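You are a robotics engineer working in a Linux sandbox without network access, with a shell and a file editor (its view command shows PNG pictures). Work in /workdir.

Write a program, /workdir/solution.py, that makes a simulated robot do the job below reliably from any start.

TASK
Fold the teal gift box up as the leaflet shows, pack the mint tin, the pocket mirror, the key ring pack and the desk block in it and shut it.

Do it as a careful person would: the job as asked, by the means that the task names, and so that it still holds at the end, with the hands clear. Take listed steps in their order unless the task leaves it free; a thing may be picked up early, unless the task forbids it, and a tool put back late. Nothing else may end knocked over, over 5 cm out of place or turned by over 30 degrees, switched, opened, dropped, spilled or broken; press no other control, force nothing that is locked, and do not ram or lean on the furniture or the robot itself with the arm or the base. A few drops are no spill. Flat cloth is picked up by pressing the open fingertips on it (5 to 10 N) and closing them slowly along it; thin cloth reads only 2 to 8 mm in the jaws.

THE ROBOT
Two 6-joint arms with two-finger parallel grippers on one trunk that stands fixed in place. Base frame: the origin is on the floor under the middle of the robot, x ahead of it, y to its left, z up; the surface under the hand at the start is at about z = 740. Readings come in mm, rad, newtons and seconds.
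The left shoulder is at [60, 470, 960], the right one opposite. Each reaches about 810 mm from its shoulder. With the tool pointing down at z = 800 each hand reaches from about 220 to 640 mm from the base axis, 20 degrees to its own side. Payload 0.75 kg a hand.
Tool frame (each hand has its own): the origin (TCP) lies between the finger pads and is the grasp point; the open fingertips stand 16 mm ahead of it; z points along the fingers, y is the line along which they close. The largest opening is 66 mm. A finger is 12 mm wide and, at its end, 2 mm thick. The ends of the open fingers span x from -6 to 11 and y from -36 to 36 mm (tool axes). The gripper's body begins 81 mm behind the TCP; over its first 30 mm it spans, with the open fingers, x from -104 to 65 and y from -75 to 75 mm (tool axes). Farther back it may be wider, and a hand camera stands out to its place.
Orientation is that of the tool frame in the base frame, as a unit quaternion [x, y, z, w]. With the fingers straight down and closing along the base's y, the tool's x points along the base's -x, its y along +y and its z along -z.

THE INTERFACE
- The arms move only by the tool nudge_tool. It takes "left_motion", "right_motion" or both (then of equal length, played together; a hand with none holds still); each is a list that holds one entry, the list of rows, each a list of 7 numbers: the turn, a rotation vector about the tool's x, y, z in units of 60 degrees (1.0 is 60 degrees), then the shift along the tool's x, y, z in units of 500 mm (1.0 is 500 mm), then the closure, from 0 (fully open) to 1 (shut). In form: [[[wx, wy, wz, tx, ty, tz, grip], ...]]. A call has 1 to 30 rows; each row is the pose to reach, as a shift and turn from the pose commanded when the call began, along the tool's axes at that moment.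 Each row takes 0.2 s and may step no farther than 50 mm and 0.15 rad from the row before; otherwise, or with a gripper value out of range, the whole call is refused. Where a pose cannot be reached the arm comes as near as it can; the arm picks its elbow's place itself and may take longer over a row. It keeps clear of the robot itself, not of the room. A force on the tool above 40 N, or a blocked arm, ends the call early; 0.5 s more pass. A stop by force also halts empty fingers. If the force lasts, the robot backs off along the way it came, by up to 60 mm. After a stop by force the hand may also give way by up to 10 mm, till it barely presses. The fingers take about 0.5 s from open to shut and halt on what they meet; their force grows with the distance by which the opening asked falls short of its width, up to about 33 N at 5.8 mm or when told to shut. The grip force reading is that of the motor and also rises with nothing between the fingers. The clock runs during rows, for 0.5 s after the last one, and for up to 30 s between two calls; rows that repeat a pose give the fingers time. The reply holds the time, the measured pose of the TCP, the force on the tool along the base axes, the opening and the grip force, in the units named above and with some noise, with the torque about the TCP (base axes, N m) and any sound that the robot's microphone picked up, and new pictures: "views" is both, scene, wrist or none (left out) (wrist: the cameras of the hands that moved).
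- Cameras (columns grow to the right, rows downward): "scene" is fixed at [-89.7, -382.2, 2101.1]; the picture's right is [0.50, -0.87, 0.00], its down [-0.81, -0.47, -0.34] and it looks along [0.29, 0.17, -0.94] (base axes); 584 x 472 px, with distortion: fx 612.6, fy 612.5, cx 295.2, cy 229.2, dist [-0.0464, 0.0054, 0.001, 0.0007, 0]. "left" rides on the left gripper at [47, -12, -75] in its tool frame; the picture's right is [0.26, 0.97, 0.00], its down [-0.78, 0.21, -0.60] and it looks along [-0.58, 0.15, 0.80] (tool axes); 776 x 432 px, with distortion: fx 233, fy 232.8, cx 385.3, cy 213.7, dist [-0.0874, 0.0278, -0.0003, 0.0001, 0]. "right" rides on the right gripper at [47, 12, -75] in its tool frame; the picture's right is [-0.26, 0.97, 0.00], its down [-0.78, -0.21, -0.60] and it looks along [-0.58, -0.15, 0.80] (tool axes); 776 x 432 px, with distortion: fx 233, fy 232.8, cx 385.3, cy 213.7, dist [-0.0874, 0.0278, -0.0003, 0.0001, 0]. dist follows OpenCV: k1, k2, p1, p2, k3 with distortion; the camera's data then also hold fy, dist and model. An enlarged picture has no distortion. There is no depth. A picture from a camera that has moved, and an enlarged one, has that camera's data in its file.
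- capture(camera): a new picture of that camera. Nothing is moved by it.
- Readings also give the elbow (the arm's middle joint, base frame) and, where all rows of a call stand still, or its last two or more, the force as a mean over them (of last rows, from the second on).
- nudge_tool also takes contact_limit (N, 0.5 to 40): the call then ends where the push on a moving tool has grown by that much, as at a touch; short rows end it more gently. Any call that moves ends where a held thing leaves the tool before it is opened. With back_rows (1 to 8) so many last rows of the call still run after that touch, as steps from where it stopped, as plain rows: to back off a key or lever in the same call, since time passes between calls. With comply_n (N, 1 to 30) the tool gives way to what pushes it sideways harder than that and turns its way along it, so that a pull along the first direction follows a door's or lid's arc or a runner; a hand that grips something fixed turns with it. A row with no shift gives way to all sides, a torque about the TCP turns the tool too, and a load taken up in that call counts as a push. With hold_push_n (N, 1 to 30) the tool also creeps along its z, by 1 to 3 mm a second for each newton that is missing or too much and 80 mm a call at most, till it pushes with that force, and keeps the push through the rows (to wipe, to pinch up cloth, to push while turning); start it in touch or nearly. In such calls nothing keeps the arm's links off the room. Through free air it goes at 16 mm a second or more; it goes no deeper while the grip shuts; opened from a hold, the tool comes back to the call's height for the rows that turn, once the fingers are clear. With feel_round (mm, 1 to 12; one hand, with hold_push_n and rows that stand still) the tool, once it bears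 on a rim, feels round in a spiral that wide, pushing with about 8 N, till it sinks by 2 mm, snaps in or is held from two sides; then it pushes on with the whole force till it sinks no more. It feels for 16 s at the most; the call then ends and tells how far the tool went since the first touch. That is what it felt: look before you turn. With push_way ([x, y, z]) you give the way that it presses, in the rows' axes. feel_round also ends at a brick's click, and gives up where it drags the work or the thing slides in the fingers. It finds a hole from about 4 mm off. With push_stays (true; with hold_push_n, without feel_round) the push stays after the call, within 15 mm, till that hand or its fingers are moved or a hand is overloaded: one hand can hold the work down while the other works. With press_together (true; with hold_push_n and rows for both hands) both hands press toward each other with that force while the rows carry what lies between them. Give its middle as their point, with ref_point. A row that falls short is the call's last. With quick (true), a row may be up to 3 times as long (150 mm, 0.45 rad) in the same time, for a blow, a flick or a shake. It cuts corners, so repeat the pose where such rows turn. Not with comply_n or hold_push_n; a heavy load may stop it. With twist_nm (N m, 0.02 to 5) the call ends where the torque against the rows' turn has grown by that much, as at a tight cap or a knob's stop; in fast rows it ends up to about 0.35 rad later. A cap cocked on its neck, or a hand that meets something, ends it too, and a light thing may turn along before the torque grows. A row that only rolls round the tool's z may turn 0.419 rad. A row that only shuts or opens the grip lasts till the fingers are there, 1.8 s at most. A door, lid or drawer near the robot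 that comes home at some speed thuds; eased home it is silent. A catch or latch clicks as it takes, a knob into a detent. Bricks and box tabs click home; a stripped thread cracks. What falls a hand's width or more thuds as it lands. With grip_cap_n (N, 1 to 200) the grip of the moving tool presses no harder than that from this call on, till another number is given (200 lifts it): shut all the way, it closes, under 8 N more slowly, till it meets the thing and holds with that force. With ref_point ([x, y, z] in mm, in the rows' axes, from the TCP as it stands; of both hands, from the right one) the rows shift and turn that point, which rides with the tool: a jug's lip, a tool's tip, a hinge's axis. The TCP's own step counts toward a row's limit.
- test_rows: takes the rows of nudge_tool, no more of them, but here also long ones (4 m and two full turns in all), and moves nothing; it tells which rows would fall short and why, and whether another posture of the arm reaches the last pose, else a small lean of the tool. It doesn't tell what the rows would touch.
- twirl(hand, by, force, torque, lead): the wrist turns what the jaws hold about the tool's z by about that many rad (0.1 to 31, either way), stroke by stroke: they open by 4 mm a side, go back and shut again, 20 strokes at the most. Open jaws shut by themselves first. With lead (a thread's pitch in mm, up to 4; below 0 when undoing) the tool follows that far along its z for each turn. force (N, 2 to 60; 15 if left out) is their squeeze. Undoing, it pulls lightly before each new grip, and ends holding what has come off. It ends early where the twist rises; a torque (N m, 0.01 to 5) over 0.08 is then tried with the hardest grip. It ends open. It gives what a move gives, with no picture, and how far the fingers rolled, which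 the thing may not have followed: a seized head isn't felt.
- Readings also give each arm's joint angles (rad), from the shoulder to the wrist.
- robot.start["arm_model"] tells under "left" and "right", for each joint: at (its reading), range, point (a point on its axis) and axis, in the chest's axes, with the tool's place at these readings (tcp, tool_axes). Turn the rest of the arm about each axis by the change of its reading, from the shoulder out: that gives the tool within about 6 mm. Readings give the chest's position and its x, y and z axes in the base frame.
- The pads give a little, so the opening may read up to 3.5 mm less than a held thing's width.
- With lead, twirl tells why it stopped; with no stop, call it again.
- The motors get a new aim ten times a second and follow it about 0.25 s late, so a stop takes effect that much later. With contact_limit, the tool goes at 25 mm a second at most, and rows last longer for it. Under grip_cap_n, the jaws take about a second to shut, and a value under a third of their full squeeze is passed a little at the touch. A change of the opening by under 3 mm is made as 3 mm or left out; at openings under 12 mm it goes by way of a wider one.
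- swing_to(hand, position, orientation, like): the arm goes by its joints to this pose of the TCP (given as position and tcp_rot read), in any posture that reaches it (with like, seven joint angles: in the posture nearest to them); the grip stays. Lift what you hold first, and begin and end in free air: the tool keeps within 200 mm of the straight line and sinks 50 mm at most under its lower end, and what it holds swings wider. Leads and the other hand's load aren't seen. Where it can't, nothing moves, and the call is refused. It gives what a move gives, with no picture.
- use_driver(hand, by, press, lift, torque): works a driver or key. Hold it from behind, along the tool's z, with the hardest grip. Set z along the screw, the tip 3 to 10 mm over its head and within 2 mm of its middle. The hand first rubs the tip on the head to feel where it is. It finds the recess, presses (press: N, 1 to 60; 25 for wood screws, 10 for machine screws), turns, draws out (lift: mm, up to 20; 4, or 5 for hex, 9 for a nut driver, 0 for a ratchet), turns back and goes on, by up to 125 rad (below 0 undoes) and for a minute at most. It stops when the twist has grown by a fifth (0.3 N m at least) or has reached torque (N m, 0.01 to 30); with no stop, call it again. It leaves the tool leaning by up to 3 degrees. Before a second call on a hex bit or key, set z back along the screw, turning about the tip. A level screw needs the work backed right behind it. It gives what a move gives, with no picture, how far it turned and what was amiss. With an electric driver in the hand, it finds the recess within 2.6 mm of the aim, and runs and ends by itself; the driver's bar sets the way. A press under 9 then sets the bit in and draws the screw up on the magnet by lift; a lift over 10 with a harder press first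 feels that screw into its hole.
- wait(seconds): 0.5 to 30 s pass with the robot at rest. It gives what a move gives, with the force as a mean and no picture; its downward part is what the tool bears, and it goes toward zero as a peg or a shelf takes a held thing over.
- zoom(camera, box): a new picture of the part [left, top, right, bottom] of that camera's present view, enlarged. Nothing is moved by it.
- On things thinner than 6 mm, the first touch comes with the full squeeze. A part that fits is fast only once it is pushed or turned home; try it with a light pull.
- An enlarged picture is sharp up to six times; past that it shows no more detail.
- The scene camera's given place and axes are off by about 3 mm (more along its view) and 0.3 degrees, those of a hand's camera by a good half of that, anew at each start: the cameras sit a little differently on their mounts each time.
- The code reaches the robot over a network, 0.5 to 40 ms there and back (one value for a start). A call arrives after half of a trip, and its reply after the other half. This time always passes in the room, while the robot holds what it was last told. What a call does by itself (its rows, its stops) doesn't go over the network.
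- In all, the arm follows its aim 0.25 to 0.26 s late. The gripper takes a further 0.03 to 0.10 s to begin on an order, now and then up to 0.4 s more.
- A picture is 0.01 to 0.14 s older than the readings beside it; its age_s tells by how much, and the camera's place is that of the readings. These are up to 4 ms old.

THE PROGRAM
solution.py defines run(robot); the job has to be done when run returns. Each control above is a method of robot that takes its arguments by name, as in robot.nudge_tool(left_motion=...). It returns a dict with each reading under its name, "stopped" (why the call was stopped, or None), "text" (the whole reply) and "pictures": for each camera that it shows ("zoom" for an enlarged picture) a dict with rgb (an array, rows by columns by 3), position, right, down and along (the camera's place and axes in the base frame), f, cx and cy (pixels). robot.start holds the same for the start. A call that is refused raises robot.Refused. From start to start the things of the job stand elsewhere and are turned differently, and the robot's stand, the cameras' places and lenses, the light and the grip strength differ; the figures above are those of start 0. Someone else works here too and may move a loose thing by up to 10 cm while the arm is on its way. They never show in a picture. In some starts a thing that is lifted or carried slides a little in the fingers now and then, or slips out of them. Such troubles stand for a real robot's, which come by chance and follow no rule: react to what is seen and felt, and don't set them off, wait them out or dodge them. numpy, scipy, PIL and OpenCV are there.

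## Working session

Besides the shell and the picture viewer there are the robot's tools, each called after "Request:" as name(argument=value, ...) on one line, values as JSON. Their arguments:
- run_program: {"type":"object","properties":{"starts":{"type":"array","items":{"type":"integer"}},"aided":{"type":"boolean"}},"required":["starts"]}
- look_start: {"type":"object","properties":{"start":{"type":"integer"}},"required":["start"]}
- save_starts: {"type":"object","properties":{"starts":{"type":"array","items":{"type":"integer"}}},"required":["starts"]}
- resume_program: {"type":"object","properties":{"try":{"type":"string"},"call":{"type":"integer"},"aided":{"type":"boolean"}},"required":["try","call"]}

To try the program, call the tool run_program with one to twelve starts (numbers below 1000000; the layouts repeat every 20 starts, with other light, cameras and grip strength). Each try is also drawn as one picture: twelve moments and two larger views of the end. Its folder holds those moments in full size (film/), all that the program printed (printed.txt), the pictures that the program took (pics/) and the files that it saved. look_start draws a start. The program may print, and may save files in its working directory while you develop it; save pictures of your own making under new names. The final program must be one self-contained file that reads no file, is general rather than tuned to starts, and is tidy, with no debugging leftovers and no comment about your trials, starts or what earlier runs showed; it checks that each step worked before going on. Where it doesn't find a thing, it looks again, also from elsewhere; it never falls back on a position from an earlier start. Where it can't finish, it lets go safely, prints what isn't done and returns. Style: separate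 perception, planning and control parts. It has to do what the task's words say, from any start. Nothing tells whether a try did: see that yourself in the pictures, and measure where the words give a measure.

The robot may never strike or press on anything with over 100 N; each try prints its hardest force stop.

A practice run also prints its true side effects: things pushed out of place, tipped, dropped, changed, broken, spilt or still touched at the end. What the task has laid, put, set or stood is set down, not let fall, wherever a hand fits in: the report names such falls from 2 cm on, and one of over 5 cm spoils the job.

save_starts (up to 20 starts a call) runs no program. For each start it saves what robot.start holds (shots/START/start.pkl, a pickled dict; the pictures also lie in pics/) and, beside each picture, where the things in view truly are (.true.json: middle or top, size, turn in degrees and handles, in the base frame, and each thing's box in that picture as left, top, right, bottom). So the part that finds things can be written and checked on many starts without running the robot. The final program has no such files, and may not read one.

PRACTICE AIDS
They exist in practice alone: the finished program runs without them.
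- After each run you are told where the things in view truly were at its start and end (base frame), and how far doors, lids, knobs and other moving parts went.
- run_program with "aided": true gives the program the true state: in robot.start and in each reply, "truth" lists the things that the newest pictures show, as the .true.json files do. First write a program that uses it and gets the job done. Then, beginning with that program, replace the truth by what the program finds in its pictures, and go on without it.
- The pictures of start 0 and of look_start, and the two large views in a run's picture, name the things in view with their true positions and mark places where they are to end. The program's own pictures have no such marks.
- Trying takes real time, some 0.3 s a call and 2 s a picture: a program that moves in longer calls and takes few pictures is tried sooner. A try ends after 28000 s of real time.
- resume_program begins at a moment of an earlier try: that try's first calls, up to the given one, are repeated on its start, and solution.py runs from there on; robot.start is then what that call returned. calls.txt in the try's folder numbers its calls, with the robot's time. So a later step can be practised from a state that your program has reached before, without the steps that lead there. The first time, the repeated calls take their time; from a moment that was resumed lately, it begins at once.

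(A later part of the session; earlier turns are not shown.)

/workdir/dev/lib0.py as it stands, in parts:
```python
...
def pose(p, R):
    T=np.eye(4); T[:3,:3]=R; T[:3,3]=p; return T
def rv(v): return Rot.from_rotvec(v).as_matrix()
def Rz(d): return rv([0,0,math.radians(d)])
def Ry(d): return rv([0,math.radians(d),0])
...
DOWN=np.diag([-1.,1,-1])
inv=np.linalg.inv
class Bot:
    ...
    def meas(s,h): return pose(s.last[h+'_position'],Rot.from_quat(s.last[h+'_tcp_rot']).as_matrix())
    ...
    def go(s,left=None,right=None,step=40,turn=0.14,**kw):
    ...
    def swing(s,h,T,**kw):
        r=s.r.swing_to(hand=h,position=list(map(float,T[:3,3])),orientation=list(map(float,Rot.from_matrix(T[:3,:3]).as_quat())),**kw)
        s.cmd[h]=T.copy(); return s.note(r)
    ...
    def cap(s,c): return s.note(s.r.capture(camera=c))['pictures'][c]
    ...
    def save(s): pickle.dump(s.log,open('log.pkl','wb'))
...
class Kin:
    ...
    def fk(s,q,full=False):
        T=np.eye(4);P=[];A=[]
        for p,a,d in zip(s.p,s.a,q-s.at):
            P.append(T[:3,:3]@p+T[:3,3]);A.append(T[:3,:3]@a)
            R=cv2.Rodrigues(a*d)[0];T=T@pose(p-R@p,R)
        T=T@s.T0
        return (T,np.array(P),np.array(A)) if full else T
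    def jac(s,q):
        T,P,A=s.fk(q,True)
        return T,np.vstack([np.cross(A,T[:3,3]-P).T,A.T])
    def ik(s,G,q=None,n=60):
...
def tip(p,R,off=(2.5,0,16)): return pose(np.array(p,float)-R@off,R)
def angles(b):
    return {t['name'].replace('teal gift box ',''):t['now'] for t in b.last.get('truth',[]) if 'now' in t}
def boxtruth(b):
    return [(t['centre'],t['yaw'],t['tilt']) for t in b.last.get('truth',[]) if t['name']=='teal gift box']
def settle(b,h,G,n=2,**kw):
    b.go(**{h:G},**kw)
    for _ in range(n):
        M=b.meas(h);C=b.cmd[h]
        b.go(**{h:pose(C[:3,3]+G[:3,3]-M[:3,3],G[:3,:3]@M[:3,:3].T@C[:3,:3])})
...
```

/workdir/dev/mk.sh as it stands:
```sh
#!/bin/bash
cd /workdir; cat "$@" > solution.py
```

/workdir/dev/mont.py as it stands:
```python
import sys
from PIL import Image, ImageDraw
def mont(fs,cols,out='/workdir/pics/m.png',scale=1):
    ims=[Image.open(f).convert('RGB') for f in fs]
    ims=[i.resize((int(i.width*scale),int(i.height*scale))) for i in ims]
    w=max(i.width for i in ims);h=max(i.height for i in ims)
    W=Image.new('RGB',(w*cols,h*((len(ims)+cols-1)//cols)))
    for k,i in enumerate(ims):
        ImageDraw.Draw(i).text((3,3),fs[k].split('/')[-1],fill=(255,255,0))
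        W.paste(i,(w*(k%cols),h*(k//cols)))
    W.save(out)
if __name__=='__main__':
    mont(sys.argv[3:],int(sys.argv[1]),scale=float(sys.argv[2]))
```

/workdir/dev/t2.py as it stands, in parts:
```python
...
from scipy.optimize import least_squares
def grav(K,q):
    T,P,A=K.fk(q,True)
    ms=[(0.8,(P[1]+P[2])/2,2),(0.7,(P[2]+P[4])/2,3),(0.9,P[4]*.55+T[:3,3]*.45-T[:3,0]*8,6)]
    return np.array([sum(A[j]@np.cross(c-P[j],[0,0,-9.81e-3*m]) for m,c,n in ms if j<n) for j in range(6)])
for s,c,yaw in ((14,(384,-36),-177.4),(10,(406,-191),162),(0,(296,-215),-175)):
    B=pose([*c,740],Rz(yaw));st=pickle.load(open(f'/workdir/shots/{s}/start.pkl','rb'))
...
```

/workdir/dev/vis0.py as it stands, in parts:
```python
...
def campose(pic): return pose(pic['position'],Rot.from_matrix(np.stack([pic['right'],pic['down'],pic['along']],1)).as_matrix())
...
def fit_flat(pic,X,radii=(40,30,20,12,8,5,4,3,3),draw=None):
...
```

```bash
cd /workdir; cat > dev/t3.py <<'E'
exec(open('/workdir/dev/lib0.py').read());exec(open('/workdir/dev/vis0.py').read())
exec(open('/workdir/dev/t2.py').read().split('for s,c')[0].split('\n',1)[1])
for s in (0,10):
    st=pickle.load(open(f'/workdir/shots/{s}/start.pkl','rb'))
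    K=Kin(st['arm_model']['right'],st['chest position']);prev=None
    for l in pickle.load(open(f'/workdir/runs/007_start{s}/log.pkl','rb')):
        M=pose(l['right_position'],Rot.from_quat(l['right_tcp_rot']).as_matrix())
        q=np.array(l['right_joint angles'])[Kin.J];q,_=K.ik(M,q);qc,e=K.ik(l['cmd']['right'],q)
        T,J=K.jac(q);J[:3]/=1000
        tau=J.T@np.r_[l['right_force'],l['right_moment']]
        if prev is not None: print('dq',np.degrees(qc-prev).round(0),'err',np.degrees(q-qc),'tau',tau,'g',grav(K,q)[1:].round(1))
        prev=qc
E
python3 dev/t3.py
```

```text
dq [-13.  -3.  10.   0.  -9. -18.] err [ 0.05  0.94 -0.95  0.09  0.51  0.55] tau [-0.49  0.05 -1.18 -0.22 -0.84  0.05] g [ 6.1  3.6  0.   0.1 -0. ]
dq [ -0.   8.   9.   0. -17.  -0.] err [-0.08 -0.32 -0.4   0.23  0.01  0.33] tau [-0.23 -0.7  -0.97 -0.06 -0.34  0.05] g [6.3 3.2 0.  0.1 0. ]
dq [  0.  -0.   0.  -0.  -0. -89.] err [-0.3  -0.13 -0.35  0.33  0.18  0.47] tau [-0.21 -0.16  0.02  0.    0.09  0.07] g [ 6.3  3.1 -0.1  0.  -0. ]
dq [ 0.  7.  2. -0. -9.  0.] err [ 0.02 -0.49 -0.59  0.29  0.41  0.36] tau [ 0.01 -0.71 -0.39  0.02  0.03  0.02] g [ 6.5  2.8 -0.   0.  -0. ]
dq [  9.  -6.  18. -46. -24.  49.] err [-0.25  0.7  -0.92  2.3   0.47 -2.1 ] tau [ 0.27  0.35 -0.78 -0.05 -0.47 -0.  ] g [ 5.7  2.5  0.1  0.1 -0. ]
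dq [-15.  20. -40.  57.  54. -60.] err [ 0.1  -0.54  0.38  0.18 -0.11 -0.11] tau [-0.41  0.26  1.18 -0.34  0.72  0.03] g [ 7.5  2.8 -0.2 -0.3  0. ]
dq [  6. -14.  22. -12. -31.  11.] err [-0.39  1.11 -1.    1.2   0.85 -1.14] tau [-0.22 -0.3  -1.67 -0.07 -0.95 -0.01] g [ 6.6  2.7 -0.1  0.   0. ]
dq [  9.  11. -15. -19.  23.  19.] err [-0.15 -0.67  0.47  0.59 -0.34 -0.4 ] tau [-0.01  0.41  1.47  0.25  0.85 -0.06] g [ 7.2  2.7  0.1 -0.2  0. ]
dq [-21. -14.  26.  60. -34. -63.] err [ 0.28  0.76 -0.34  0.33 -0.02 -0.32] tau [-0.33  0.28 -0.82  0.03 -0.53 -0.03] g [ 6.   2.5 -0.2 -0.1  0. ]
dq [ 11.  -4. -14. -41.  20. 134.] err [-0.24 -0.76  0.94  0.37 -0.53 -0.49] tau [-0.4   0.27  1.58 -0.2   0.93 -0.06] g [6.2 3.1 0.  0.1 0. ]
dq [ -0.   6.   3.   0. -10.  90.] err [-0.1  -0.28 -0.67  0.46  0.31 -0.68] tau [-0.   -0.56 -0.27 -0.02  0.05 -0.03] g [ 6.4  2.7  0.  -0.   0. ]
dq [  0.  19. -32.  14.  35.  -5.] err [ 0.07 -0.35  0.25  0.14 -0.06 -0.04] tau [ 0.23  0.63  1.67 -0.13  1.04  0.05] g [ 7.9  2.9 -0.1 -0.3 -0. ]
dq [ -0. -30.  58. -67. -65.  54.] err [-0.11  0.89 -0.95  2.83  0.2  -1.98] tau [-0.33  0.19 -1.18 -0.15 -0.28 -0.01] g [ 5.   2.2  0.1 -0.   0. ]
dq [   0.   -4.  -38.   53.   57. -139.] err [-0.38 -0.49  0.78  0.33 -0.23  0.17] tau [-0.32  0.41  1.74 -0.08  1.01  0.06] g [6.  3.6 0.  0.1 0. ]
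dq [-12.  -5.  20.  -0. -17.   6.] err [ 0.02  0.84 -0.63  0.21  0.26 -0.32] tau [ 0.31  0.2  -1.38  0.13 -1.09 -0.05] g [ 6.3  3.6  0.1  0.  -0. ]
dq [  0.   8.   9.   0. -17.  -0.] err [ 0.01 -0.83 -0.07  0.2  -0.01 -0.15] tau [-0.09 -0.22 -0.25 -0.04 -0.05 -0.02] g [6.5 3.2 0.  0.  0. ]
dq [  0.   0.  -0.  -0.   0. -89.] err [-0.12 -0.48  0.09  0.2  -0.2   0.32] tau [-0.22 -0.31  0.03 -0.1   0.18  0.02] g [ 6.5  3.2 -0.   0.1 -0. ]
dq [ 0.  7.  2. -0. -9.  0.] err [-0.15 -0.28 -0.62  0.36  0.07 -0.24] tau [ 0.04 -0.33 -0.2   0.01  0.01  0.02] g [ 6.8  2.9 -0.   0.1 -0. ]
dq [ 12.  -2.  10. -39. -10.  42.] err [-0.21  0.83 -0.75  0.76  0.21 -0.61] tau [ 0.33  0.34 -0.99 -0.1  -0.7  -0.01] g [ 6.4  2.6  0.2 -0.  -0. ]
dq [-21.  13. -25.  59.  32. -60.] err [ 0.28 -0.69  0.6   0.15 -0.45  0.06] tau [ 0.31  0.53  1.54 -0.17  0.83  0.02] g [ 7.4  2.8 -0.2 -0.2  0. ]
dq [  9. -10.  15. -20. -22.  19.] err [-0.46  0.93 -0.61  0.81  0.32 -0.75] tau [-0.21 -0.31 -1.64 -0.04 -0.93 -0.01] g [ 6.8  2.8 -0.   0.1  0. ]
dq [  5.  15. -24. -11.  32.   9.] err [-0.3  -0.53  0.27  0.68 -0.22 -0.32] tau [ 0.03  0.42  1.17  0.15  0.69 -0.05] g [ 7.8  2.9  0.1 -0.2  0. ]
dq [-13. -22.  43.  53. -58. -54.] err [ 0.45  0.71 -0.77 -0.87  0.61  0.94] tau [-0.45  0.48 -0.78  0.06 -0.52  0.04] g [ 5.9  2.5 -0.2  0.1  0. ]
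dq [  7.   0. -21. -42.  35. 134.] err [-0.12 -0.65  0.69  0.15 -0.54 -0.6 ] tau [ 0.12  0.21  1.34 -0.05  0.82 -0.07] g [6.5 3.2 0.  0.  0. ]
dq [  0.   6.   3.  -0. -10.  90.] err [-0.26 -0.44 -0.56  0.39  0.4  -0.53] tau [ 0.13 -1.08 -0.98  0.05 -0.25  0.  ] g [ 6.6  2.8  0.  -0.1  0. ]
dq [ -5.  18. -31.  20.  29. -13.] err [ 0.42 -0.58  0.5  -0.15 -0.18  0.2 ] tau [ 0.46  0.33  1.34 -0.06  0.93  0.03] g [ 8.   3.  -0.2 -0.3 -0. ]
dq [ 13. -27.  54. -66. -44.  39.] err [-3.48  2.29 -6.88 18.24  1.74  0.  ] tau [-0.19 -0.06 -1.13 -0.16 -0.51  0.02] g [ 5.6  2.4  0.2 -0.   0. ]
dq [  -8.   -4.  -36.   45.   42. -116.] err [ -4.39   8.15 -11.99   6.7    8.42  -5.68] tau [0.35 0.24 1.42 0.1  0.92 0.02] g [ 7.   3.6 -0.  -0.   0. ]
```

```bash
cd /workdir
cat > dev/lib1.py <<'E'
LOG=open('out.txt','w')
def log(*a): print(*a,file=LOG,flush=True)
def rotv(R): return cv2.Rodrigues(np.ascontiguousarray(R))[0].ravel()
class Arm:
    def __init__(s,b,h):
        s.b=b;s.h=h;s.K=Kin(b.r.start['arm_model'][h],b.r.start['chest position']) if 'arm_model' in b.r.start else Kin(ARM_MODEL[h])
        s.off=np.zeros(6);s.d=np.radians([.25,.7,.65,.3,.35,.35]);s.sag=np.radians([0,.15,-.15,.3,.15,0])
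        s.s=np.zeros(6);s.qd=s.q();s.E=np.eye(4);s.bias=np.zeros(6);s.g=b.grip[h]
    def q(s):
        q=np.array(s.b.last[s.h+'_joint angles'])[Kin.J]
        return s.K.ik(s.b.meas(s.h),q)[0]
    def true(s,q=None): return s.E@s.K.fk((s.q() if q is None else q)+s.off)
    def solve(s,T,q):
        q,e=s.K.ik(inv(s.E)@T,q+s.off)
        if e>1: raise RuntimeError(f'unreachable {s.h} {T[:3,3]} {e} {q}')
        return q-s.off
    def plan(s,way,step,turn):
        A=s.true(s.qd);g=s.g;out=[]
        for w in way:
            B,g2=w if isinstance(w,tuple) else (w,g)
            d=rotv(A[:3,:3].T@B[:3,:3])
            n=max(1,math.ceil(np.linalg.norm(B[:3,3]-A[:3,3])/step-1e-6),math.ceil(np.linalg.norm(d)/turn-1e-6))
            for i in range(1,n+1):
                q=s.solve(pose(A[:3,3]+(B[:3,3]-A[:3,3])*i/n,A[:3,:3]@rv(d*i/n)),s.qd)
                s.s=np.clip(s.s+(q-s.qd)/np.radians(.15),-1,1);s.qd=q
                out.append((s.K.fk(q+s.s*s.d-s.sag+s.bias),g+(g2-g)*i/n))
            A,g=B,g2
        s.g=g
        return out
    def trim(s):
        e=s.qd-s.q();big=np.abs(e)>np.radians(.04)
        same=big&(np.sign(e)==np.sign(s.s))&(np.abs(s.s)>.99)
        s.bias+=np.where(same,e,0)
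        flip=big&~same
        s.bias+=np.where(flip&(np.abs(s.s)>.99),e*.5,0)
        s.s=np.where(flip,np.sign(e),s.s)
        return [(s.K.fk(s.qd+s.s*s.d-s.sag+s.bias),s.g)]
class Bot2(Bot):
    def __init__(s,robot):
        super().__init__(robot);s.A={h:Arm(s,h) for h in ('left','right')}
    def jump(s,h,T):
        a=s.A[h];q=a.solve(T,a.qd);a.s=np.sign(q-a.qd);a.qd=q;a.bias[:]=0
        s.swing(h,a.K.fk(q),like=list(map(float,np.insert(q,2,0))))
    def move(s,left=None,right=None,step=30,turn=0.12,trim=0,**kw):
        P={h:s.A[h].plan(w if isinstance(w,list) else [w],step,turn) for h,w in (('left',left),('right',right)) if w is not None}
        r=s.go(**P,step=49,turn=.149,**kw)
        for _ in range(trim): r=s.go(**{h:s.A[h].trim() for h in P})
        return r
    def rep(s,h,tag=''):
        a=s.A[h];M=a.true();D=a.true(a.qd)
        log(tag,h[0],'t%.0f'%s.last['time_s'],'p',M[:3,3].round(1),'e',(M[:3,3]-D[:3,3]).round(1),'r',np.degrees(rotv(M[:3,:3]@D[:3,:3].T)).round(1),'F',s.last[h+'_force'],'w',s.last[h+'_grip_width'],s.last[h+'_gripper_force'])
    def local(s,h,B):
        pic=s.cap(h);a=s.A[h];Mt=inv(s.meas(h))@campose(pic)
        X,n,e=fit_flat(pic,inv(a.true()@Mt)@B)
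        a.E=B@inv(X)@inv(Mt)@inv(a.K.fk(a.q()+a.off))
        log('local',n,round(e,2))
    def tr(s,tag=''): log(tag,angles(s),boxtruth(s))
def clos(w): return 1-w/66
E
cat > dev/e5.py <<'E'
def run(robot):
    b=Bot2(robot)
    B=pose([406,-191,740],Rz(162));RB=B[:3,:3]
    W=lambda x,y,z:(B@[x,y,z,1])[:3]
    R0=RB@Rz(180+90)@DOWN
    log(RB.T@R0)
    b.jump('right',tip(W(-100,0,90),R0));b.rep('right')
    b.local('right',B)
    # tool +y is box +x ; inner finger at +y
    def P(x,z,roll,w):
        R=RB@Ry(roll)@RB.T@R0
        return (tip(W(x,0,z),R,(2.5,w/2,16)),clos(w))
    b.move(right=P(-88,15,-2.5,66));b.rep('right')
    for i in range(2): b.go(right=b.A['right'].trim());b.rep('right','trim')
    b.local('right',B)
    b.move(right=P(-88,8,-2.5,66),trim=1);b.rep('right')
    for z in (4,2,0,-2,-4):
        b.move(right=P(-88,z,-2.5,66));b.rep('right',f'z{z}')
    b.cap('right')
    for w in (60,54,48):
        b.move(right=[P(-121+w/2,-4,-2.5,w)]*2,views='wrist');b.rep('right',f'w{w}');b.tr()
    for roll in (5,12,20):
        b.move(right=[P(-97,-4,roll,44)],turn=.04,views='wrist');b.rep('right',f'roll{roll}');b.tr()
    b.save()
E
dev/mk.sh dev/lib0.py dev/vis0.py dev/lib1.py dev/e5.py
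```

```text
(no output)
```

Request:
run_program(starts=[10], aided=true)

```text
start 10: the program ran to its end; ended at 17 s after 20 calls; force stops 0; side effects: gift box left side is still touched; picture: runs/008_start10/film.png
truly, at the start (base frame, mm): teal gift box middle [406.0, -191.0, 741.0], turned 162.0 degrees; mint tin middle [429.0, 176.0, 752.0], turned -10.0 degrees; teal gift box inside top [405.0, -192.0, 743.0], turned 162.0 degrees; pocket mirror middle [531.0, 258.0, 752.0], turned 7.0 degrees; key ring pack middle [451.0, 276.0, 752.0], turned -16.0 degrees; desk block middle [507.0, 157.0, 752.0], turned -17.0 degrees; teal gift box right side middle [290.0, -153.0, 741.0], turned to 0.0 degrees (shut 90.0, open 0.0); teal gift box right front ear middle [329.0, -32.0, 741.0], turned to -0.0 degrees (shut 90.0, open 0.0); teal gift box front wall middle [445.0, -70.0, 741.0], turned to -0.0 degrees (shut 90.0, open 0.0); teal gift box wall top middle [454.0, -43.0, 741.0], turned to -0.0 degrees (shut 90.0, open 0.0); order tray middle [480.0, 217.0, 744.0], turned -13.0 degrees; teal gift box inner wall middle [462.0, -17.0, 741.0], turned to 0.0 degrees (shut 90.0, open 0.0); teal gift box right back ear middle [251.0, -273.0, 741.0], turned to 0.0 degrees (shut 90.0, open 0.0); teal gift box back wall middle [366.0, -311.0, 741.0], turned to -0.0 degrees (shut 90.0, open 0.0); white printed t-shirt middle [536.0, 465.0, 764.0], its own corners (two of the hem, then the upper outer ends) [[529.0, 495.0, 741.0], [517.0, 473.0, 741.0], [560.0, 416.0, 741.0], [456.0, 481.0, 747.0]], the middle of its top edge [597.0, 466.0, 750.0], 23% lying open; teal gift box left side middle [521.0, -228.0, 741.0], turned to 0.0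 degrees (shut 90.0, open 0.0)
truly, at the end (base frame, mm): teal gift box middle [408.0, -189.0, 741.0], turned 162.0 degrees; mint tin middle [429.0, 176.0, 752.0], turned -10.0 degrees; teal gift box inside top [408.0, -190.0, 743.0], turned 162.0 degrees; pocket mirror middle [531.0, 258.0, 752.0], turned 7.0 degrees; key ring pack middle [451.0, 276.0, 752.0], turned -16.0 degrees; desk block middle [507.0, 157.0, 752.0], turned -17.0 degrees; teal gift box left side middle [524.0, -227.0, 742.0], turned to 0.3 degrees (shut 90.0, open 0.0); teal gift box left back ear middle [484.0, -347.0, 742.0], turned to 0.0 degrees (shut 90.0, open 0.0); teal gift box left front ear middle [563.0, -106.0, 742.0], turned to 0.0 degrees (shut 90.0, open 0.0); teal gift box front wall middle [448.0, -68.0, 742.0], turned to 0.0 degrees (shut 90.0, open 0.0); teal gift box back wall middle [368.0, -309.0, 741.0], turned to 0.0 degrees (shut 90.0, open 0.0); teal gift box wall top middle [457.0, -41.0, 742.0], turned to 0.0 degrees (shut 90.0, open 0.0); teal gift box inner wall middle [465.0, -15.0, 742.0], turned to 0.0 degrees (shut 90.0, open 0.0); teal gift box right side middle [293.0, -151.0, 742.0], turned to -0.0 degrees (shut 90.0, open 0.0); gift box leaflet middle [765.0, -246.0, 873.0], turned -104.0 degrees; teal gift box left lid wing middle [435.0, -463.0, 742.0], turned to 0.0 degrees (shut 90.0, open 0.0)
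truly, parts that move: teal gift box right side turns from 90 (shut) to 0 (open) degrees: 0 at the start, 0 to 0 on the way, -0 at the end; teal gift box right front ear turns from 90 (shut) to 0 (open) degrees: -0 at the start, -0 to -0 on the way, -0 at the end; teal gift box front wall turns from 90 (shut) to 0 (open) degrees: -0 at the start, -0 to -0 on the way, 0 at the end; teal gift box wall top turns from 90 (shut) to 0 (open) degrees: -0 at the start, -0 to -0 on the way, 0 at the end; teal gift box inner wall turns from 90 (shut) to 0 (open) degrees: 0 at the start, 0 to 0 on the way, 0 at the end; teal gift box right back ear turns from 90 (shut) to 0 (open) degrees: 0 at the start, 0 to 0 on the way, 0 at the end; teal gift box back wall turns from 90 (shut) to 0 (open) degrees: -0 at the start, -0 to -0 on the way, 0 at the end; teal gift box left side turns from 90 (shut) to 0 (open) degrees: 0 at the start, 0 to 0.3 on the way, 0.3 at the end
```

```bash
cd /workdir; cut -c1-230 runs/008_start10/out.txt | grep -v '^ {'; python3 dev/mont.py 2 0.8 $(ls runs/008_start10/pics/*right.png | tail -6)
```

```text
[[ 0.  1.  0.]
 [ 1. -0.  0.]
 [ 0.  0. -1.]]
 r t2 p [ 499.3 -220.4  840.6] e [-2.6 -0.9 -5.4] r [-0.5  0.5 -0.3] F [0.0, 0.4, 1.8] w 66.0 0.0
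local 102 0.13
 r t3 p [ 517.7 -226.9  758. ] e [ -4.8  -0.6 -11.5] r [-0.9  0.9  0.1] F [-4.8, -1.3, 0.9] w 66.0 0.1
trim r t4 p [ 519.8 -228.2  763.6] e [-2.7 -2.  -6. ] r [-0.2  0.8  0.1] F [2.9, 2.5, -2.2] w 66.0 0.0
trim r t5 p [ 524.  -228.3  769.5] e [ 1.5 -2.1 -0.1] r [ 0.1 -0.3  0.1] F [0.0, -0.2, -2.0] w 66.0 0.0
local 74 0.11
 r t6 p [ 523.3 -227.6  762.3] e [ 0.8 -1.4 -0.3] r [ 0.1  0.  -0.7] F [-4.4, -1.4, 1.3] w 66.0 0.0
z4 r t7 p [ 524.1 -227.1  756.9] e [ 1.6 -0.9 -1.6] r [ 0.1  0.1 -0.7] F [-6.1, -3.1, 1.5] w 66.0 0.1
z2 r t8 p [ 524.8 -226.7  756.6] e [ 2.3 -0.5  0.1] r [ 0.1  0.  -0.8] F [-5.0, -4.0, 3.3] w 66.0 0.1
z0 r t8 p [ 524.9 -226.6  756.5] e [ 2.4 -0.4  2. ] r [ 0.1  0.  -0.9] F [-6.5, -3.8, 5.2] w 65.7 0.0
z-2 r t9 p [ 525.2 -226.6  756.5] e [ 2.7 -0.4  4. ] r [ 0.2 -0.  -0.9] F [-4.8, -3.4, 8.0] w 66.0 0.0
z-4 r t10 p [ 525.6 -226.2  756.5] e [ 3.1 -0.   6. ] r [ 0.2 -0.  -0.9] F [-5.6, -4.0, 9.4] w 66.0 0.0
w60 r t11 p [ 525.7 -225.1  756.6] e [3.2 1.1 6. ] r [ 0.4 -0.3 -0.8] F [-2.9, -1.7, 10.3] w 60.6 1.9
w54 r t12 p [ 526.3 -224.   756.8] e [3.8 2.2 6. ] r [ 0.5 -0.5 -0.8] F [-1.8, -1.1, 10.9] w 54.0 1.7
w48 r t13 p [ 526.8 -223.8  756.9] e [4.3 2.4 5.9] r [ 0.6 -0.6 -0.8] F [-2.5, -0.6, 6.8] w 48.6 2.0
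roll5 r t14 p [ 524.  -224.2  760.1] e [5.4 0.8 6.2] r [ 0.8 -0.9 -0.4] F [5.5, 4.0, 4.4] w 44.4 0.0
roll12 r t16 p [ 520.9 -223.8  762.7] e [4.5 0.4 6.5] r [ 0.8 -1.  -0.4] F [5.7, 3.3, 2.6] w 44.1 0.1
roll20 r t17 p [ 517.6 -222.8  765. ] e [4.2 0.5 6.5] r [ 0.7 -0.7 -0.1] F [2.7, 2.4, 3.5] w 44.4 0.0
```

View /workdir/pics/m.png

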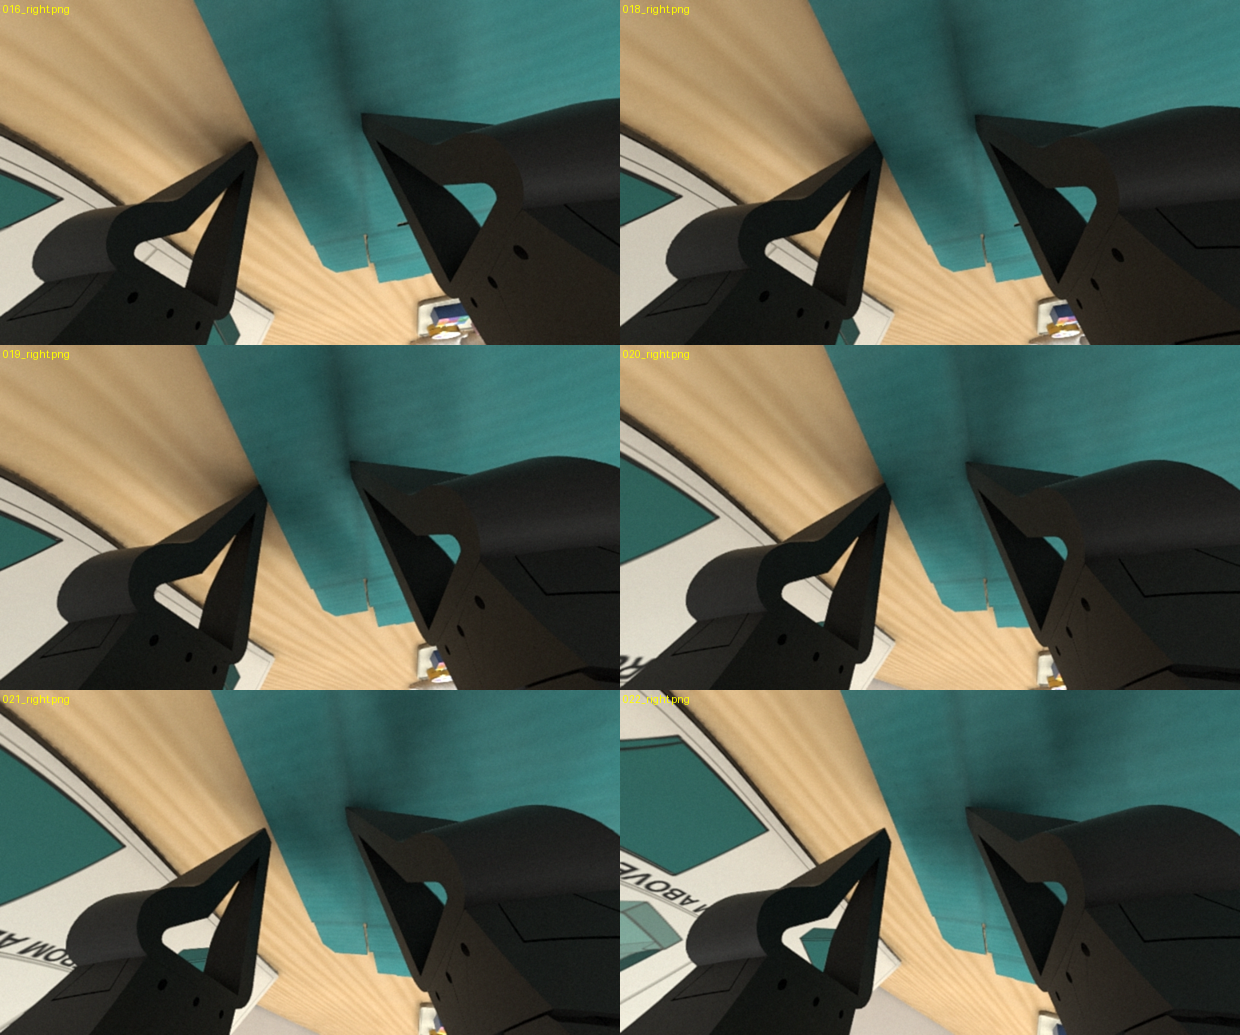

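```bash
cd /workdir; cat > dev/e6.py <<'E'
def run(robot):
    b=Bot2(robot);h='right';a=b.A[h];K=a.K
    q0=a.solve(pose([400,-170,880],DOWN),a.qd)
    b.swing(h,K.fk(q0));D=[]
    def go(q,tag,n=1):
        b.go(right=[K.fk(q)]*n);D.append((tag,q.copy(),a.q(),b.last[h+'_force']))
    for j in range(6):
        e=np.eye(6)[j]
        for v in (3,0,-.25,-.5,-.25,0,.25,.5,.75,1,1.25,1.5,1.75,2,1.5,1,.5,0):
            go(q0+e*np.radians(v),j)
            if v==3: go(q0+e*np.radians(v),j,5)
    for p in ([400,-170,800],[400,-170,880],[500,-100,800],[300,-300,800],[500,-100,800],[400,-170,880]):
        for step in (40,):
            q=a.solve(pose(p,DOWN),q0)
            b.go(right=K.fk(q),step=step);D.append((9,q.copy(),a.q(),b.last[h+'_force']))
            go(q,10);go(q,11,5)
    pickle.dump(D,open('id.pkl','wb'))
E
dev/mk.sh dev/lib0.py dev/vis0.py dev/lib1.py dev/e6.py
```

```text
(no output)
```

Request:
run_program(starts=[10,0], aided=true)

```text
start 10: the program ran to its end; ended at 110 s after 133 calls; force stops 0; side effects: none; picture: runs/009_start10/film.png
truly, at the start (base frame, mm): teal gift box middle [406.0, -191.0, 741.0], turned 162.0 degrees; mint tin middle [429.0, 176.0, 752.0], turned -10.0 degrees; teal gift box inside top [405.0, -192.0, 743.0], turned 162.0 degrees; pocket mirror middle [531.0, 258.0, 752.0], turned 7.0 degrees; key ring pack middle [451.0, 276.0, 752.0], turned -16.0 degrees; desk block middle [507.0, 157.0, 752.0], turned -17.0 degrees; teal gift box right side middle [290.0, -153.0, 741.0], turned to 0.0 degrees (shut 90.0, open 0.0); teal gift box right front ear middle [329.0, -32.0, 741.0], turned to -0.0 degrees (shut 90.0, open 0.0); teal gift box front wall middle [445.0, -70.0, 741.0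], turned to -0.0 degrees (shut 90.0, open 0.0); teal gift box wall top middle [454.0, -43.0, 741.0], turned to -0.0 degrees (shut 90.0, open 0.0); order tray middle [480.0, 217.0, 744.0], turned -13.0 degrees; teal gift box inner wall middle [462.0, -17.0, 741.0], turned to 0.0 degrees (shut 90.0, open 0.0); teal gift box right back ear middle [251.0, -273.0, 741.0], turned to 0.0 degrees (shut 90.0, open 0.0); teal gift box back wall middle [366.0, -311.0, 741.0], turned to -0.0 degrees (shut 90.0, open 0.0); white printed t-shirt middle [536.0, 465.0, 764.0], its own corners (two of the hem, then the upper outer ends) [[529.0, 495.0, 741.0], [517.0, 473.0, 741.0], [560.0, 416.0, 741.0], [456.0, 481.0, 747.0]], the middle of its top edge [597.0, 466.0, 750.0], 23% lying open; teal gift box left side middle [521.0, -228.0, 741.0], turned to 0.0 degrees (shut 90.0, open 0.0)
truly, at the end (base frame, mm): teal gift box middle [406.0, -191.0, 741.0], turned 162.0 degrees; mint tin middle [429.0, 176.0, 752.0], turned -10.0 degrees; teal gift box inside top [405.0, -192.0, 743.0], turned 162.0 degrees; pocket mirror middle [531.0, 258.0, 752.0], turned 7.0 degrees; key ring pack middle [451.0, 276.0, 752.0], turned -16.0 degrees; desk block middle [507.0, 157.0, 752.0], turned -17.0 degrees; teal gift box right side middle [290.0, -153.0, 741.0], turned to 0.0 degrees (shut 90.0, open 0.0); teal gift box front wall middle [445.0, -70.0, 741.0], turned to -0.0 degrees (shut 90.0, open 0.0); teal gift box left side middle [521.0, -228.0, 741.0], turned to 0.0 degrees (shut 90.0, open 0.0); teal gift box wall top middle [454.0, -43.0, 741.0], turned to -0.0 degrees (shut 90.0, open 0.0); teal gift box back wall middle [366.0, -311.0, 741.0], turned to -0.0 degrees (shut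 90.0, open 0.0); teal gift box right front ear middle [329.0, -32.0, 741.0], turned to -0.0 degrees (shut 90.0, open 0.0); teal gift box inner wall middle [462.0, -17.0, 741.0], turned to 0.0 degrees (shut 90.0, open 0.0); teal gift box left front ear middle [561.0, -107.0, 741.0], turned to -0.0 degrees (shut 90.0, open 0.0); teal gift box right back ear middle [251.0, -273.0, 741.0], turned to 0.0 degrees (shut 90.0, open 0.0); teal gift box left back ear middle [482.0, -348.0, 741.0], turned to 0.0 degrees (shut 90.0, open 0.0)
truly, parts that move: teal gift box right side turns from 90 (shut) to 0 (open) degrees: 0 at the start, 0 to 0 on the way, 0 at the end; teal gift box right front ear turns from 90 (shut) to 0 (open) degrees: -0 at the start, -0 to -0 on the way, -0 at the end; teal gift box front wall turns from 90 (shut) to 0 (open) degrees: -0 at the start, -0 to -0 on the way, -0 at the end; teal gift box wall top turns from 90 (shut) to 0 (open) degrees: -0 at the start, -0 to -0 on the way, -0 at the end; teal gift box inner wall turns from 90 (shut) to 0 (open) degrees: 0 at the start, 0 to 0 on the way, 0 at the end; teal gift box right back ear turns from 90 (shut) to 0 (open) degrees: 0 at the start, 0 to 0 on the way, 0 at the end; teal gift box back wall turns from 90 (shut) to 0 (open) degrees: -0 at the start, -0 to -0 on the way, -0 at the end; teal gift box left side turns from 90 (shut) to 0 (open) degrees: 0 at the start, 0 to 0 on the way, 0 at the end

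start 0: the program ran to its end; ended at 112 s after 133 calls; force stops 0; side effects: none; picture: runs/009_start0/film.png
truly, at the start (base frame, mm): teal gift box middle [296.0, -215.0, 741.0], turned -175.0 degrees; mint tin middle [404.0, 89.0, 752.0], turned 54.0 degrees; teal gift box inside top [296.0, -217.0, 743.0], turned -175.0 degrees; pocket mirror middle [372.0, 216.0, 752.0], turned 71.0 degrees; key ring pack middle [323.0, 151.0, 752.0], turned 48.0 degrees; desk block middle [453.0, 151.0, 752.0], turned 47.0 degrees; teal gift box front wall middle [285.0, -89.0, 741.0], turned to -0.0 degrees (shut 90.0, open 0.0); teal gift box wall top middle [283.0, -60.0, 741.0], turned to -0.0 degrees (shut 90.0, open 0.0); order tray middle [388.0, 152.0, 744.0], turned 51.0 degrees; teal gift box left front ear middle [406.0, -77.0, 741.0], turned to -0.0 degrees (shut 90.0, open 0.0); teal gift box inner wall middle [280.0, -33.0, 741.0], turned to 0.0 degrees (shut 90.0, open 0.0); teal gift box left side middle [417.0, -204.0, 741.0], turned to 0.0 degrees (shut 90.0, open 0.0); teal gift box right front ear middle [164.0, -99.0, 741.0], turned to -0.0 degrees (shut 90.0, open 0.0); teal gift box right side middle [175.0, -226.0, 741.0], turned to 0.0 degrees (shut 90.0, open 0.0); teal gift box back wall middle [307.0, -341.0, 741.0], turned to -0.0 degrees (shut 90.0, open 0.0); teal gift box left back ear middle [428.0, -330.0, 741.0], turned to 0.0 degrees (shut 90.0, open 0.0)
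truly, at the end (base frame, mm): teal gift box middle [296.0, -215.0, 741.0], turned -175.0 degrees; mint tin middle [404.0, 89.0, 752.0], turned 54.0 degrees; teal gift box inside top [296.0, -217.0, 743.0], turned -175.0 degrees; pocket mirror middle [372.0, 216.0, 752.0], turned 71.0 degrees; key ring pack middle [323.0, 151.0, 752.0], turned 48.0 degrees; desk block middle [453.0, 151.0, 752.0], turned 47.0 degrees; teal gift box left side middle [417.0, -204.0, 741.0], turned to 0.0 degrees (shut 90.0, open 0.0); teal gift box left front ear middle [406.0, -77.0, 741.0], turned to -0.0 degrees (shut 90.0, open 0.0); teal gift box front wall middle [285.0, -89.0, 741.0], turned to -0.0 degrees (shut 90.0, open 0.0); teal gift box wall top middle [283.0, -60.0, 741.0], turned to -0.0 degrees (shut 90.0, open 0.0); teal gift box left back ear middle [428.0, -330.0, 741.0], turned to 0.0 degrees (shut 90.0, open 0.0); teal gift box inner wall middle [280.0, -33.0, 741.0], turned to 0.0 degrees (shut 90.0, open 0.0); teal gift box back wall middle [307.0, -341.0, 741.0], turned to -0.0 degrees (shut 90.0, open 0.0); teal gift box right side middle [175.0, -226.0, 741.0], turned to 0.0 degrees (shut 90.0, open 0.0); order tray middle [388.0, 152.0, 744.0], turned 51.0 degrees; gift box leaflet middle [687.0, -216.0, 873.0], turned -83.0 degrees
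truly, parts that move: teal gift box front wall turns from 90 (shut) to 0 (open) degrees: -0 at the start, -0 to -0 on the way, -0 at the end; teal gift box wall top turns from 90 (shut) to 0 (open) degrees: -0 at the start, -0 to -0 on the way, -0 at the end; teal gift box left front ear turns from 90 (shut) to 0 (open) degrees: -0 at the start, -0 to -0 on the way, -0 at the end; teal gift box inner wall turns from 90 (shut) to 0 (open) degrees: 0 at the start, 0 to 0 on the way, 0 at the end; teal gift box left side turns from 90 (shut) to 0 (open) degrees: 0 at the start, 0 to 0 on the way, 0 at the end; teal gift box right front ear turns from 90 (shut) to 0 (open) degrees: -0 at the start, -0 to -0 on the way, -0 at the end; teal gift box right side turns from 90 (shut) to 0 (open) degrees: 0 at the start, 0 to 0 on the way, 0 at the end; teal gift box back wall turns from 90 (shut) to 0 (open) degrees: -0 at the start, -0 to -0 on the way, -0 at the end
```

```bash
cd /workdir; python3 - <<'E'
import pickle,numpy as np
np.set_printoptions(precision=2, suppress=True, linewidth=200)
for s in (10,0):
    D=pickle.load(open(f'runs/009_start{s}/id.pkl','rb'))
    q0=D[2][1]
    print('cmd',np.array([np.degrees(d[1]-q0)[0] for d in D if d[0]==0]))
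    for j in range(6):
        print(' e',j,np.array([np.degrees(d[2]-d[1])[j] for d in D if d[0]==j]))
    prev=q0
    for d in D:
        if d[0]>=9 and s==10: print(d[0],np.degrees(d[1]-prev).round(0),np.degrees(d[2]-d[1]),d[3]);prev=d[1]
E
```

```text
cmd [ 3.    3.    0.   -0.25 -0.5  -0.25  0.    0.25  0.5   0.75  1.    1.25  1.5   1.75  2.    1.5   1.    0.5   0.  ]
 e 0 [-0.11 -0.1   0.19  0.42  0.34  0.07 -0.21 -0.27 -0.26 -0.19 -0.22 -0.25 -0.24 -0.28 -0.19  0.32  0.47  0.44  0.43]
 e 1 [0.48 0.73 1.96 2.01 1.74 1.46 1.21 0.87 0.64 0.69 0.46 0.41 0.29 0.47 0.37 0.78 1.31 1.89 2.03]
 e 2 [ 0.    0.09  0.76  0.56  0.85  0.48  0.16  0.02  0.11 -0.06 -0.05 -0.02 -0.15 -0.12  0.21  0.49  0.57  0.22  0.39]
 e 3 [-0.35 -0.16  0.16  0.21  0.21 -0.13 -0.38 -0.1   0.02 -0.16  0.07 -0.21 -0.07 -0.33 -0.05 -0.    0.08  0.22  0.18]
 e 4 [-0.1  -0.12  0.12  0.22  0.11 -0.26  0.11 -0.13 -0.39  0.04 -0.21  0.04 -0.21  0.13 -0.11  0.52  0.3   0.5   0.11]
 e 5 [-0.23 -0.11  0.75  0.85  0.76  0.33  0.08  0.06 -0.18 -0.37 -0.62 -0.08 -0.33 -0.46 -0.17  0.25  0.53  0.69  0.29]
9 [ -0.   8.   4.   0. -12.  -0.] [ 0.2   0.82 -0.56  0.03  0.8   0.41] [0.9, 1.5, 2.0]
10 [0. 0. 0. 0. 0. 0.] [ 0.18  0.94 -0.59  0.13  0.62  0.33] [0.4, 0.9, 2.2]
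11 [0. 0. 0. 0. 0. 0.] [ 0.21  0.98 -0.57  0.03  0.66  0.43] [-0.6, 0.6, 1.5]
9 [ 0. -8. -4. -0. 12.  0.] [0.21 2.04 0.36 0.   0.36 0.21] [0.4, 0.8, -2.1]
10 [0. 0. 0. 0. 0. 0.] [0.22 1.96 0.27 0.   0.53 0.22] [0.8, 0.9, -1.4]
11 [0. 0. 0. 0. 0. 0.] [0.17 1.91 0.26 0.1  0.51 0.25] [0.1, 1.4, -1.0]
9 [ -1.  32. -43.  -0.  11.  -1.] [ 0.51  0.17  2.07 -0.05 -0.54  0.52] [-5.0, -4.5, 1.9]
10 [0. 0. 0. 0. 0. 0.] [ 0.44  0.61  1.16  0.04 -0.14  0.43] [-6.1, -4.9, 1.3]
11 [0. 0. 0. 0. 0. 0.] [ 0.43  0.65  1.07  0.04 -0.1   0.42] [-5.4, -4.7, 0.6]
9 [ -5. -46.  85.   0. -40.  -5.] [ 0.74  1.7   0.04  0.04 -0.34  0.59] [2.0, 2.8, -2.5]
10 [0. 0. 0. 0. 0. 0.] [ 0.69  1.55  0.29  0.04 -0.45  0.54] [2.5, 2.5, -2.3]
11 [0. 0. 0. 0. 0. 0.] [ 0.69  1.54  0.32  0.04 -0.46  0.54] [1.8, 2.0, -1.9]
9 [  5.  46. -85.  -0.  40.   5.] [-0.18  0.4   1.74  0.02 -0.51 -0.19] [-5.6, -5.1, 1.4]
10 [0. 0. 0. 0. 0. 0.] [-0.15  0.76  0.96  0.02 -0.09 -0.15] [-5.8, -4.9, 0.0]
11 [0. 0. 0. 0. 0. 0.] [-0.14  0.82  0.84  0.02 -0.03 -0.15] [-4.4, -4.9, 0.8]
9 [  1. -32.  43.   0. -11.   1.] [-0.13  2.09 -0.51  0.12  0.46 -0.07] [3.2, 2.5, -1.4]
10 [0. 0. 0. 0. 0. 0.] [-0.1   1.98 -0.17  0.11  0.39 -0.04] [3.5, 2.6, -1.2]
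11 [0. 0. 0. 0. 0. 0.] [-0.09  1.94 -0.13  0.12  0.39 -0.02] [4.7, 3.2, -0.7]
cmd [ 3.    3.    0.   -0.25 -0.5  -0.25  0.    0.25  0.5   0.75  1.    1.25  1.5   1.75  2.    1.5   1.    0.5   0.  ]
 e 0 [-0.07 -0.04  0.08  0.37  0.22 -0.04 -0.18 -0.17 -0.37 -0.36 -0.37 -0.2  -0.46 -0.44 -0.46  0.12  0.29  0.21  0.21]
 e 1 [0.32 0.47 2.09 2.18 2.16 1.83 1.52 1.29 1.05 0.73 0.55 0.41 0.42 0.43 0.3  0.89 1.37 1.81 1.93]
 e 2 [-0.21 -0.09  0.77  0.58  0.84  0.58  0.3   0.11  0.04 -0.14  0.03 -0.14  0.11  0.16  0.14  0.54  0.6   0.93  0.93]
 e 3 [-0.45 -0.36  0.39  0.47  0.35  0.1  -0.24 -0.4  -0.19 -0.36 -0.15 -0.4  -0.12 -0.28 -0.15 -0.01  0.23  0.37  0.24]
 e 4 [-0.33 -0.34  0.29  0.23  0.41  0.2  -0.26 -0.41  0.09 -0.15 -0.11  0.15 -0.09  0.05 -0.   -0.01  0.26  0.55  0.59]
 e 5 [-0.19 -0.    0.62  0.76  0.38  0.01  0.28  0.1  -0.1  -0.34 -0.47 -0.31 -0.45  0.28  0.02  0.36  0.8   0.65  0.38]
```

```bash
cd /workdir
python3 - <<'E'
s=open('dev/lib1.py').read()
s=s.replace("s.d=np.radians([.25,.7,.65,.3,.35,.35]);s.sag=np.radians([0,.15,-.15,.3,.15,0])","s.d=np.radians([.28,.75,.45,.22,.22,.4]);s.c=np.radians([0,.19,.11,0,0,0])")
s=s.replace("s.K.fk(q+s.s*s.d-s.sag+s.bias)","s.K.fk(q+s.s*s.d-s.c*grav(s.K,q)+s.bias)").replace("s.K.fk(s.qd+s.s*s.d-s.sag+s.bias)","s.K.fk(s.qd+s.s*s.d-s.c*grav(s.K,s.qd)+s.bias)")
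s=s.replace("class Arm:",'''def grav(K,q):
    T,P,A=K.fk(q,True)
    ms=[(0.8,(P[1]+P[2])/2,2),(0.7,(P[2]+P[4])/2,3),(0.9,P[4]*.55+T[:3,3]*.45-T[:3,0]*8,6)]
    return np.array([sum(A[j]@np.cross(c-P[j],[0,0,-9.81e-3*m]) for m,c,n in ms if j<n) for j in range(6)])
class Arm:''')
s=s.replace("s.swing(h,a.K.fk(q),like","s.swing(h,a.K.fk(q+a.s*a.d-a.c*grav(a.K,q)),like")
s=s.replace("big=np.abs(e)>np.radians(.04)","big=np.abs(e)>np.radians([.1,.1,.12,.25,.25,.4])")
s=s.replace("s.bias+=np.where(same,e,0)","s.bias+=np.where(same,e*.8,0)")
s=s.replace("def tr(s,tag=''): log(tag,angles(s),boxtruth(s))","def tr(s,tag=''): log('   ',tag,{k:v for k,v in angles(s).items() if abs(v)>.5},boxtruth(s))")
open('dev/lib1.py','w').write(s)
E
cat > dev/e5.py <<'E'
def run(robot):
    b=Bot2(robot)
    B=pose([406,-191,740],Rz(162));RB=B[:3,:3]
    W=lambda x,y,z:(B@[x,y,z,1])[:3]
    R0=RB@Rz(180+90)@DOWN
    b.jump('right',tip(W(-100,0,90),R0));b.rep('right')
    b.local('right',B)
    def P(x,z,roll,w,g=None):
        R=RB@Ry(roll)@RB.T@R0
        return (tip(W(x,0,z),R,(2.5,w/2,16)),clos(w) if g is None else g)
    b.move(right=[P(-88,15,-1.7,66)]*2);b.rep('right')
    for i in range(2): b.go(right=b.A['right'].trim());b.rep('right','trim')
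    b.local('right',B)
    b.move(right=P(-86,8,-1.7,66),trim=1);b.rep('right')
    for z in (4,0,-4,-7):
        b.move(right=P(-86,z,-1.7,66));b.rep('right',f'z{z}')
    b.cap('right')
    for i in range(3):
        b.move(right=[P(-89,-7,-1.7,60,.5)]*4,views='wrist',grip_cap_n=4);b.rep('right',f'w');b.tr()
    w=b.last['right_grip_width']
    for roll in (3,10,20,30,45):
        b.move(right=[P(-119+w/2,-7,roll,w,.5)],turn=.04,views='wrist');b.rep('right',f'roll{roll}');b.tr()
    b.move(right=[P(-119+w/2,30,45,w,0)],views='both');b.tr()
    robot.wait(seconds=5);b.cap('scene');b.tr()
    b.save()
E
dev/mk.sh dev/lib0.py dev/vis0.py dev/lib1.py dev/e5.py
```

```text
(no output)
```

Request:
run_program(starts=[10], aided=true)

```text
start 10: the program ran to its end; ended at 33 s after 24 calls; force stops 0; side effects: none; picture: runs/010_start10/film.png
truly, at the start (base frame, mm): teal gift box middle [406.0, -191.0, 741.0], turned 162.0 degrees; mint tin middle [429.0, 176.0, 752.0], turned -10.0 degrees; teal gift box inside top [405.0, -192.0, 743.0], turned 162.0 degrees; pocket mirror middle [531.0, 258.0, 752.0], turned 7.0 degrees; key ring pack middle [451.0, 276.0, 752.0], turned -16.0 degrees; desk block middle [507.0, 157.0, 752.0], turned -17.0 degrees; teal gift box right side middle [290.0, -153.0, 741.0], turned to 0.0 degrees (shut 90.0, open 0.0); teal gift box right front ear middle [329.0, -32.0, 741.0], turned to -0.0 degrees (shut 90.0, open 0.0); teal gift box front wall middle [445.0, -70.0, 741.0], turned to -0.0 degrees (shut 90.0, open 0.0); teal gift box wall top middle [454.0, -43.0, 741.0], turned to -0.0 degrees (shut 90.0, open 0.0); order tray middle [480.0, 217.0, 744.0], turned -13.0 degrees; teal gift box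 inner wall middle [462.0, -17.0, 741.0], turned to 0.0 degrees (shut 90.0, open 0.0); teal gift box right back ear middle [251.0, -273.0, 741.0], turned to 0.0 degrees (shut 90.0, open 0.0); teal gift box back wall middle [366.0, -311.0, 741.0], turned to -0.0 degrees (shut 90.0, open 0.0); white printed t-shirt middle [536.0, 465.0, 764.0], its own corners (two of the hem, then the upper outer ends) [[529.0, 495.0, 741.0], [517.0, 473.0, 741.0], [560.0, 416.0, 741.0], [456.0, 481.0, 747.0]], the middle of its top edge [597.0, 466.0, 750.0], 23% lying open; teal gift box left side middle [521.0, -228.0, 741.0], turned to 0.0 degrees (shut 90.0, open 0.0)
truly, at the end (base frame, mm): teal gift box middle [413.0, -189.0, 742.0], turned 162.0 degrees; mint tin middle [429.0, 176.0, 752.0], turned -10.0 degrees; teal gift box inside top [412.0, -191.0, 743.0], turned 162.0 degrees; pocket mirror middle [531.0, 258.0, 752.0], turned 7.0 degrees; key ring pack middle [451.0, 276.0, 752.0], turned -16.0 degrees; desk block middle [507.0, 157.0, 752.0], turned -17.0 degrees; teal gift box left side middle [528.0, -228.0, 742.0], turned to 1.1 degrees (shut 90.0, open 0.0); teal gift box left back ear middle [488.0, -347.0, 742.0], turned to 0.0 degrees (shut 90.0, open 0.0); teal gift box left front ear middle [568.0, -107.0, 742.0], turned to 0.0 degrees (shut 90.0, open 0.0); teal gift box back wall middle [373.0, -310.0, 741.0], turned to -0.0 degrees (shut 90.0, open 0.0); teal gift box front wall middle [453.0, -69.0, 742.0], turned to 0.1 degrees (shut 90.0, open 0.0); teal gift box wall top middle [462.0, -42.0, 742.0], turned to -0.0 degrees (shut 90.0, open 0.0); teal gift box inner wall middle [471.0, -16.0, 742.0], turned to -0.0 degrees (shut 90.0, open 0.0);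 teal gift box right side middle [297.0, -151.0, 742.0], turned to 0.0 degrees (shut 90.0, open 0.0); teal gift box right back ear middle [258.0, -271.0, 742.0], turned to 0.0 degrees (shut 90.0, open 0.0); teal gift box right front ear middle [338.0, -30.0, 742.0], turned to 0.0 degrees (shut 90.0, open 0.0)
truly, parts that move: teal gift box right side turns from 90 (shut) to 0 (open) degrees: 0 at the start, 0 to 0 on the way, 0 at the end; teal gift box right front ear turns from 90 (shut) to 0 (open) degrees: -0 at the start, -0 to -0 on the way, 0 at the end; teal gift box front wall turns from 90 (shut) to 0 (open) degrees: -0 at the start, -0 to 0.1 on the way, 0.1 at the end; teal gift box wall top turns from 90 (shut) to 0 (open) degrees: -0 at the start, -0 to -0 on the way, -0 at the end; teal gift box inner wall turns from 90 (shut) to 0 (open) degrees: 0 at the start, 0 to 0 on the way, -0 at the end; teal gift box right back ear turns from 90 (shut) to 0 (open) degrees: 0 at the start, 0 to 0 on the way, 0 at the end; teal gift box back wall turns from 90 (shut) to 0 (open) degrees: -0 at the start, -0 to -0 on the way, -0 at the end; teal gift box left side turns from 90 (shut) to 0 (open) degrees: 0 at the start, 0 to 1.1 on the way, 1.1 at the end
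```

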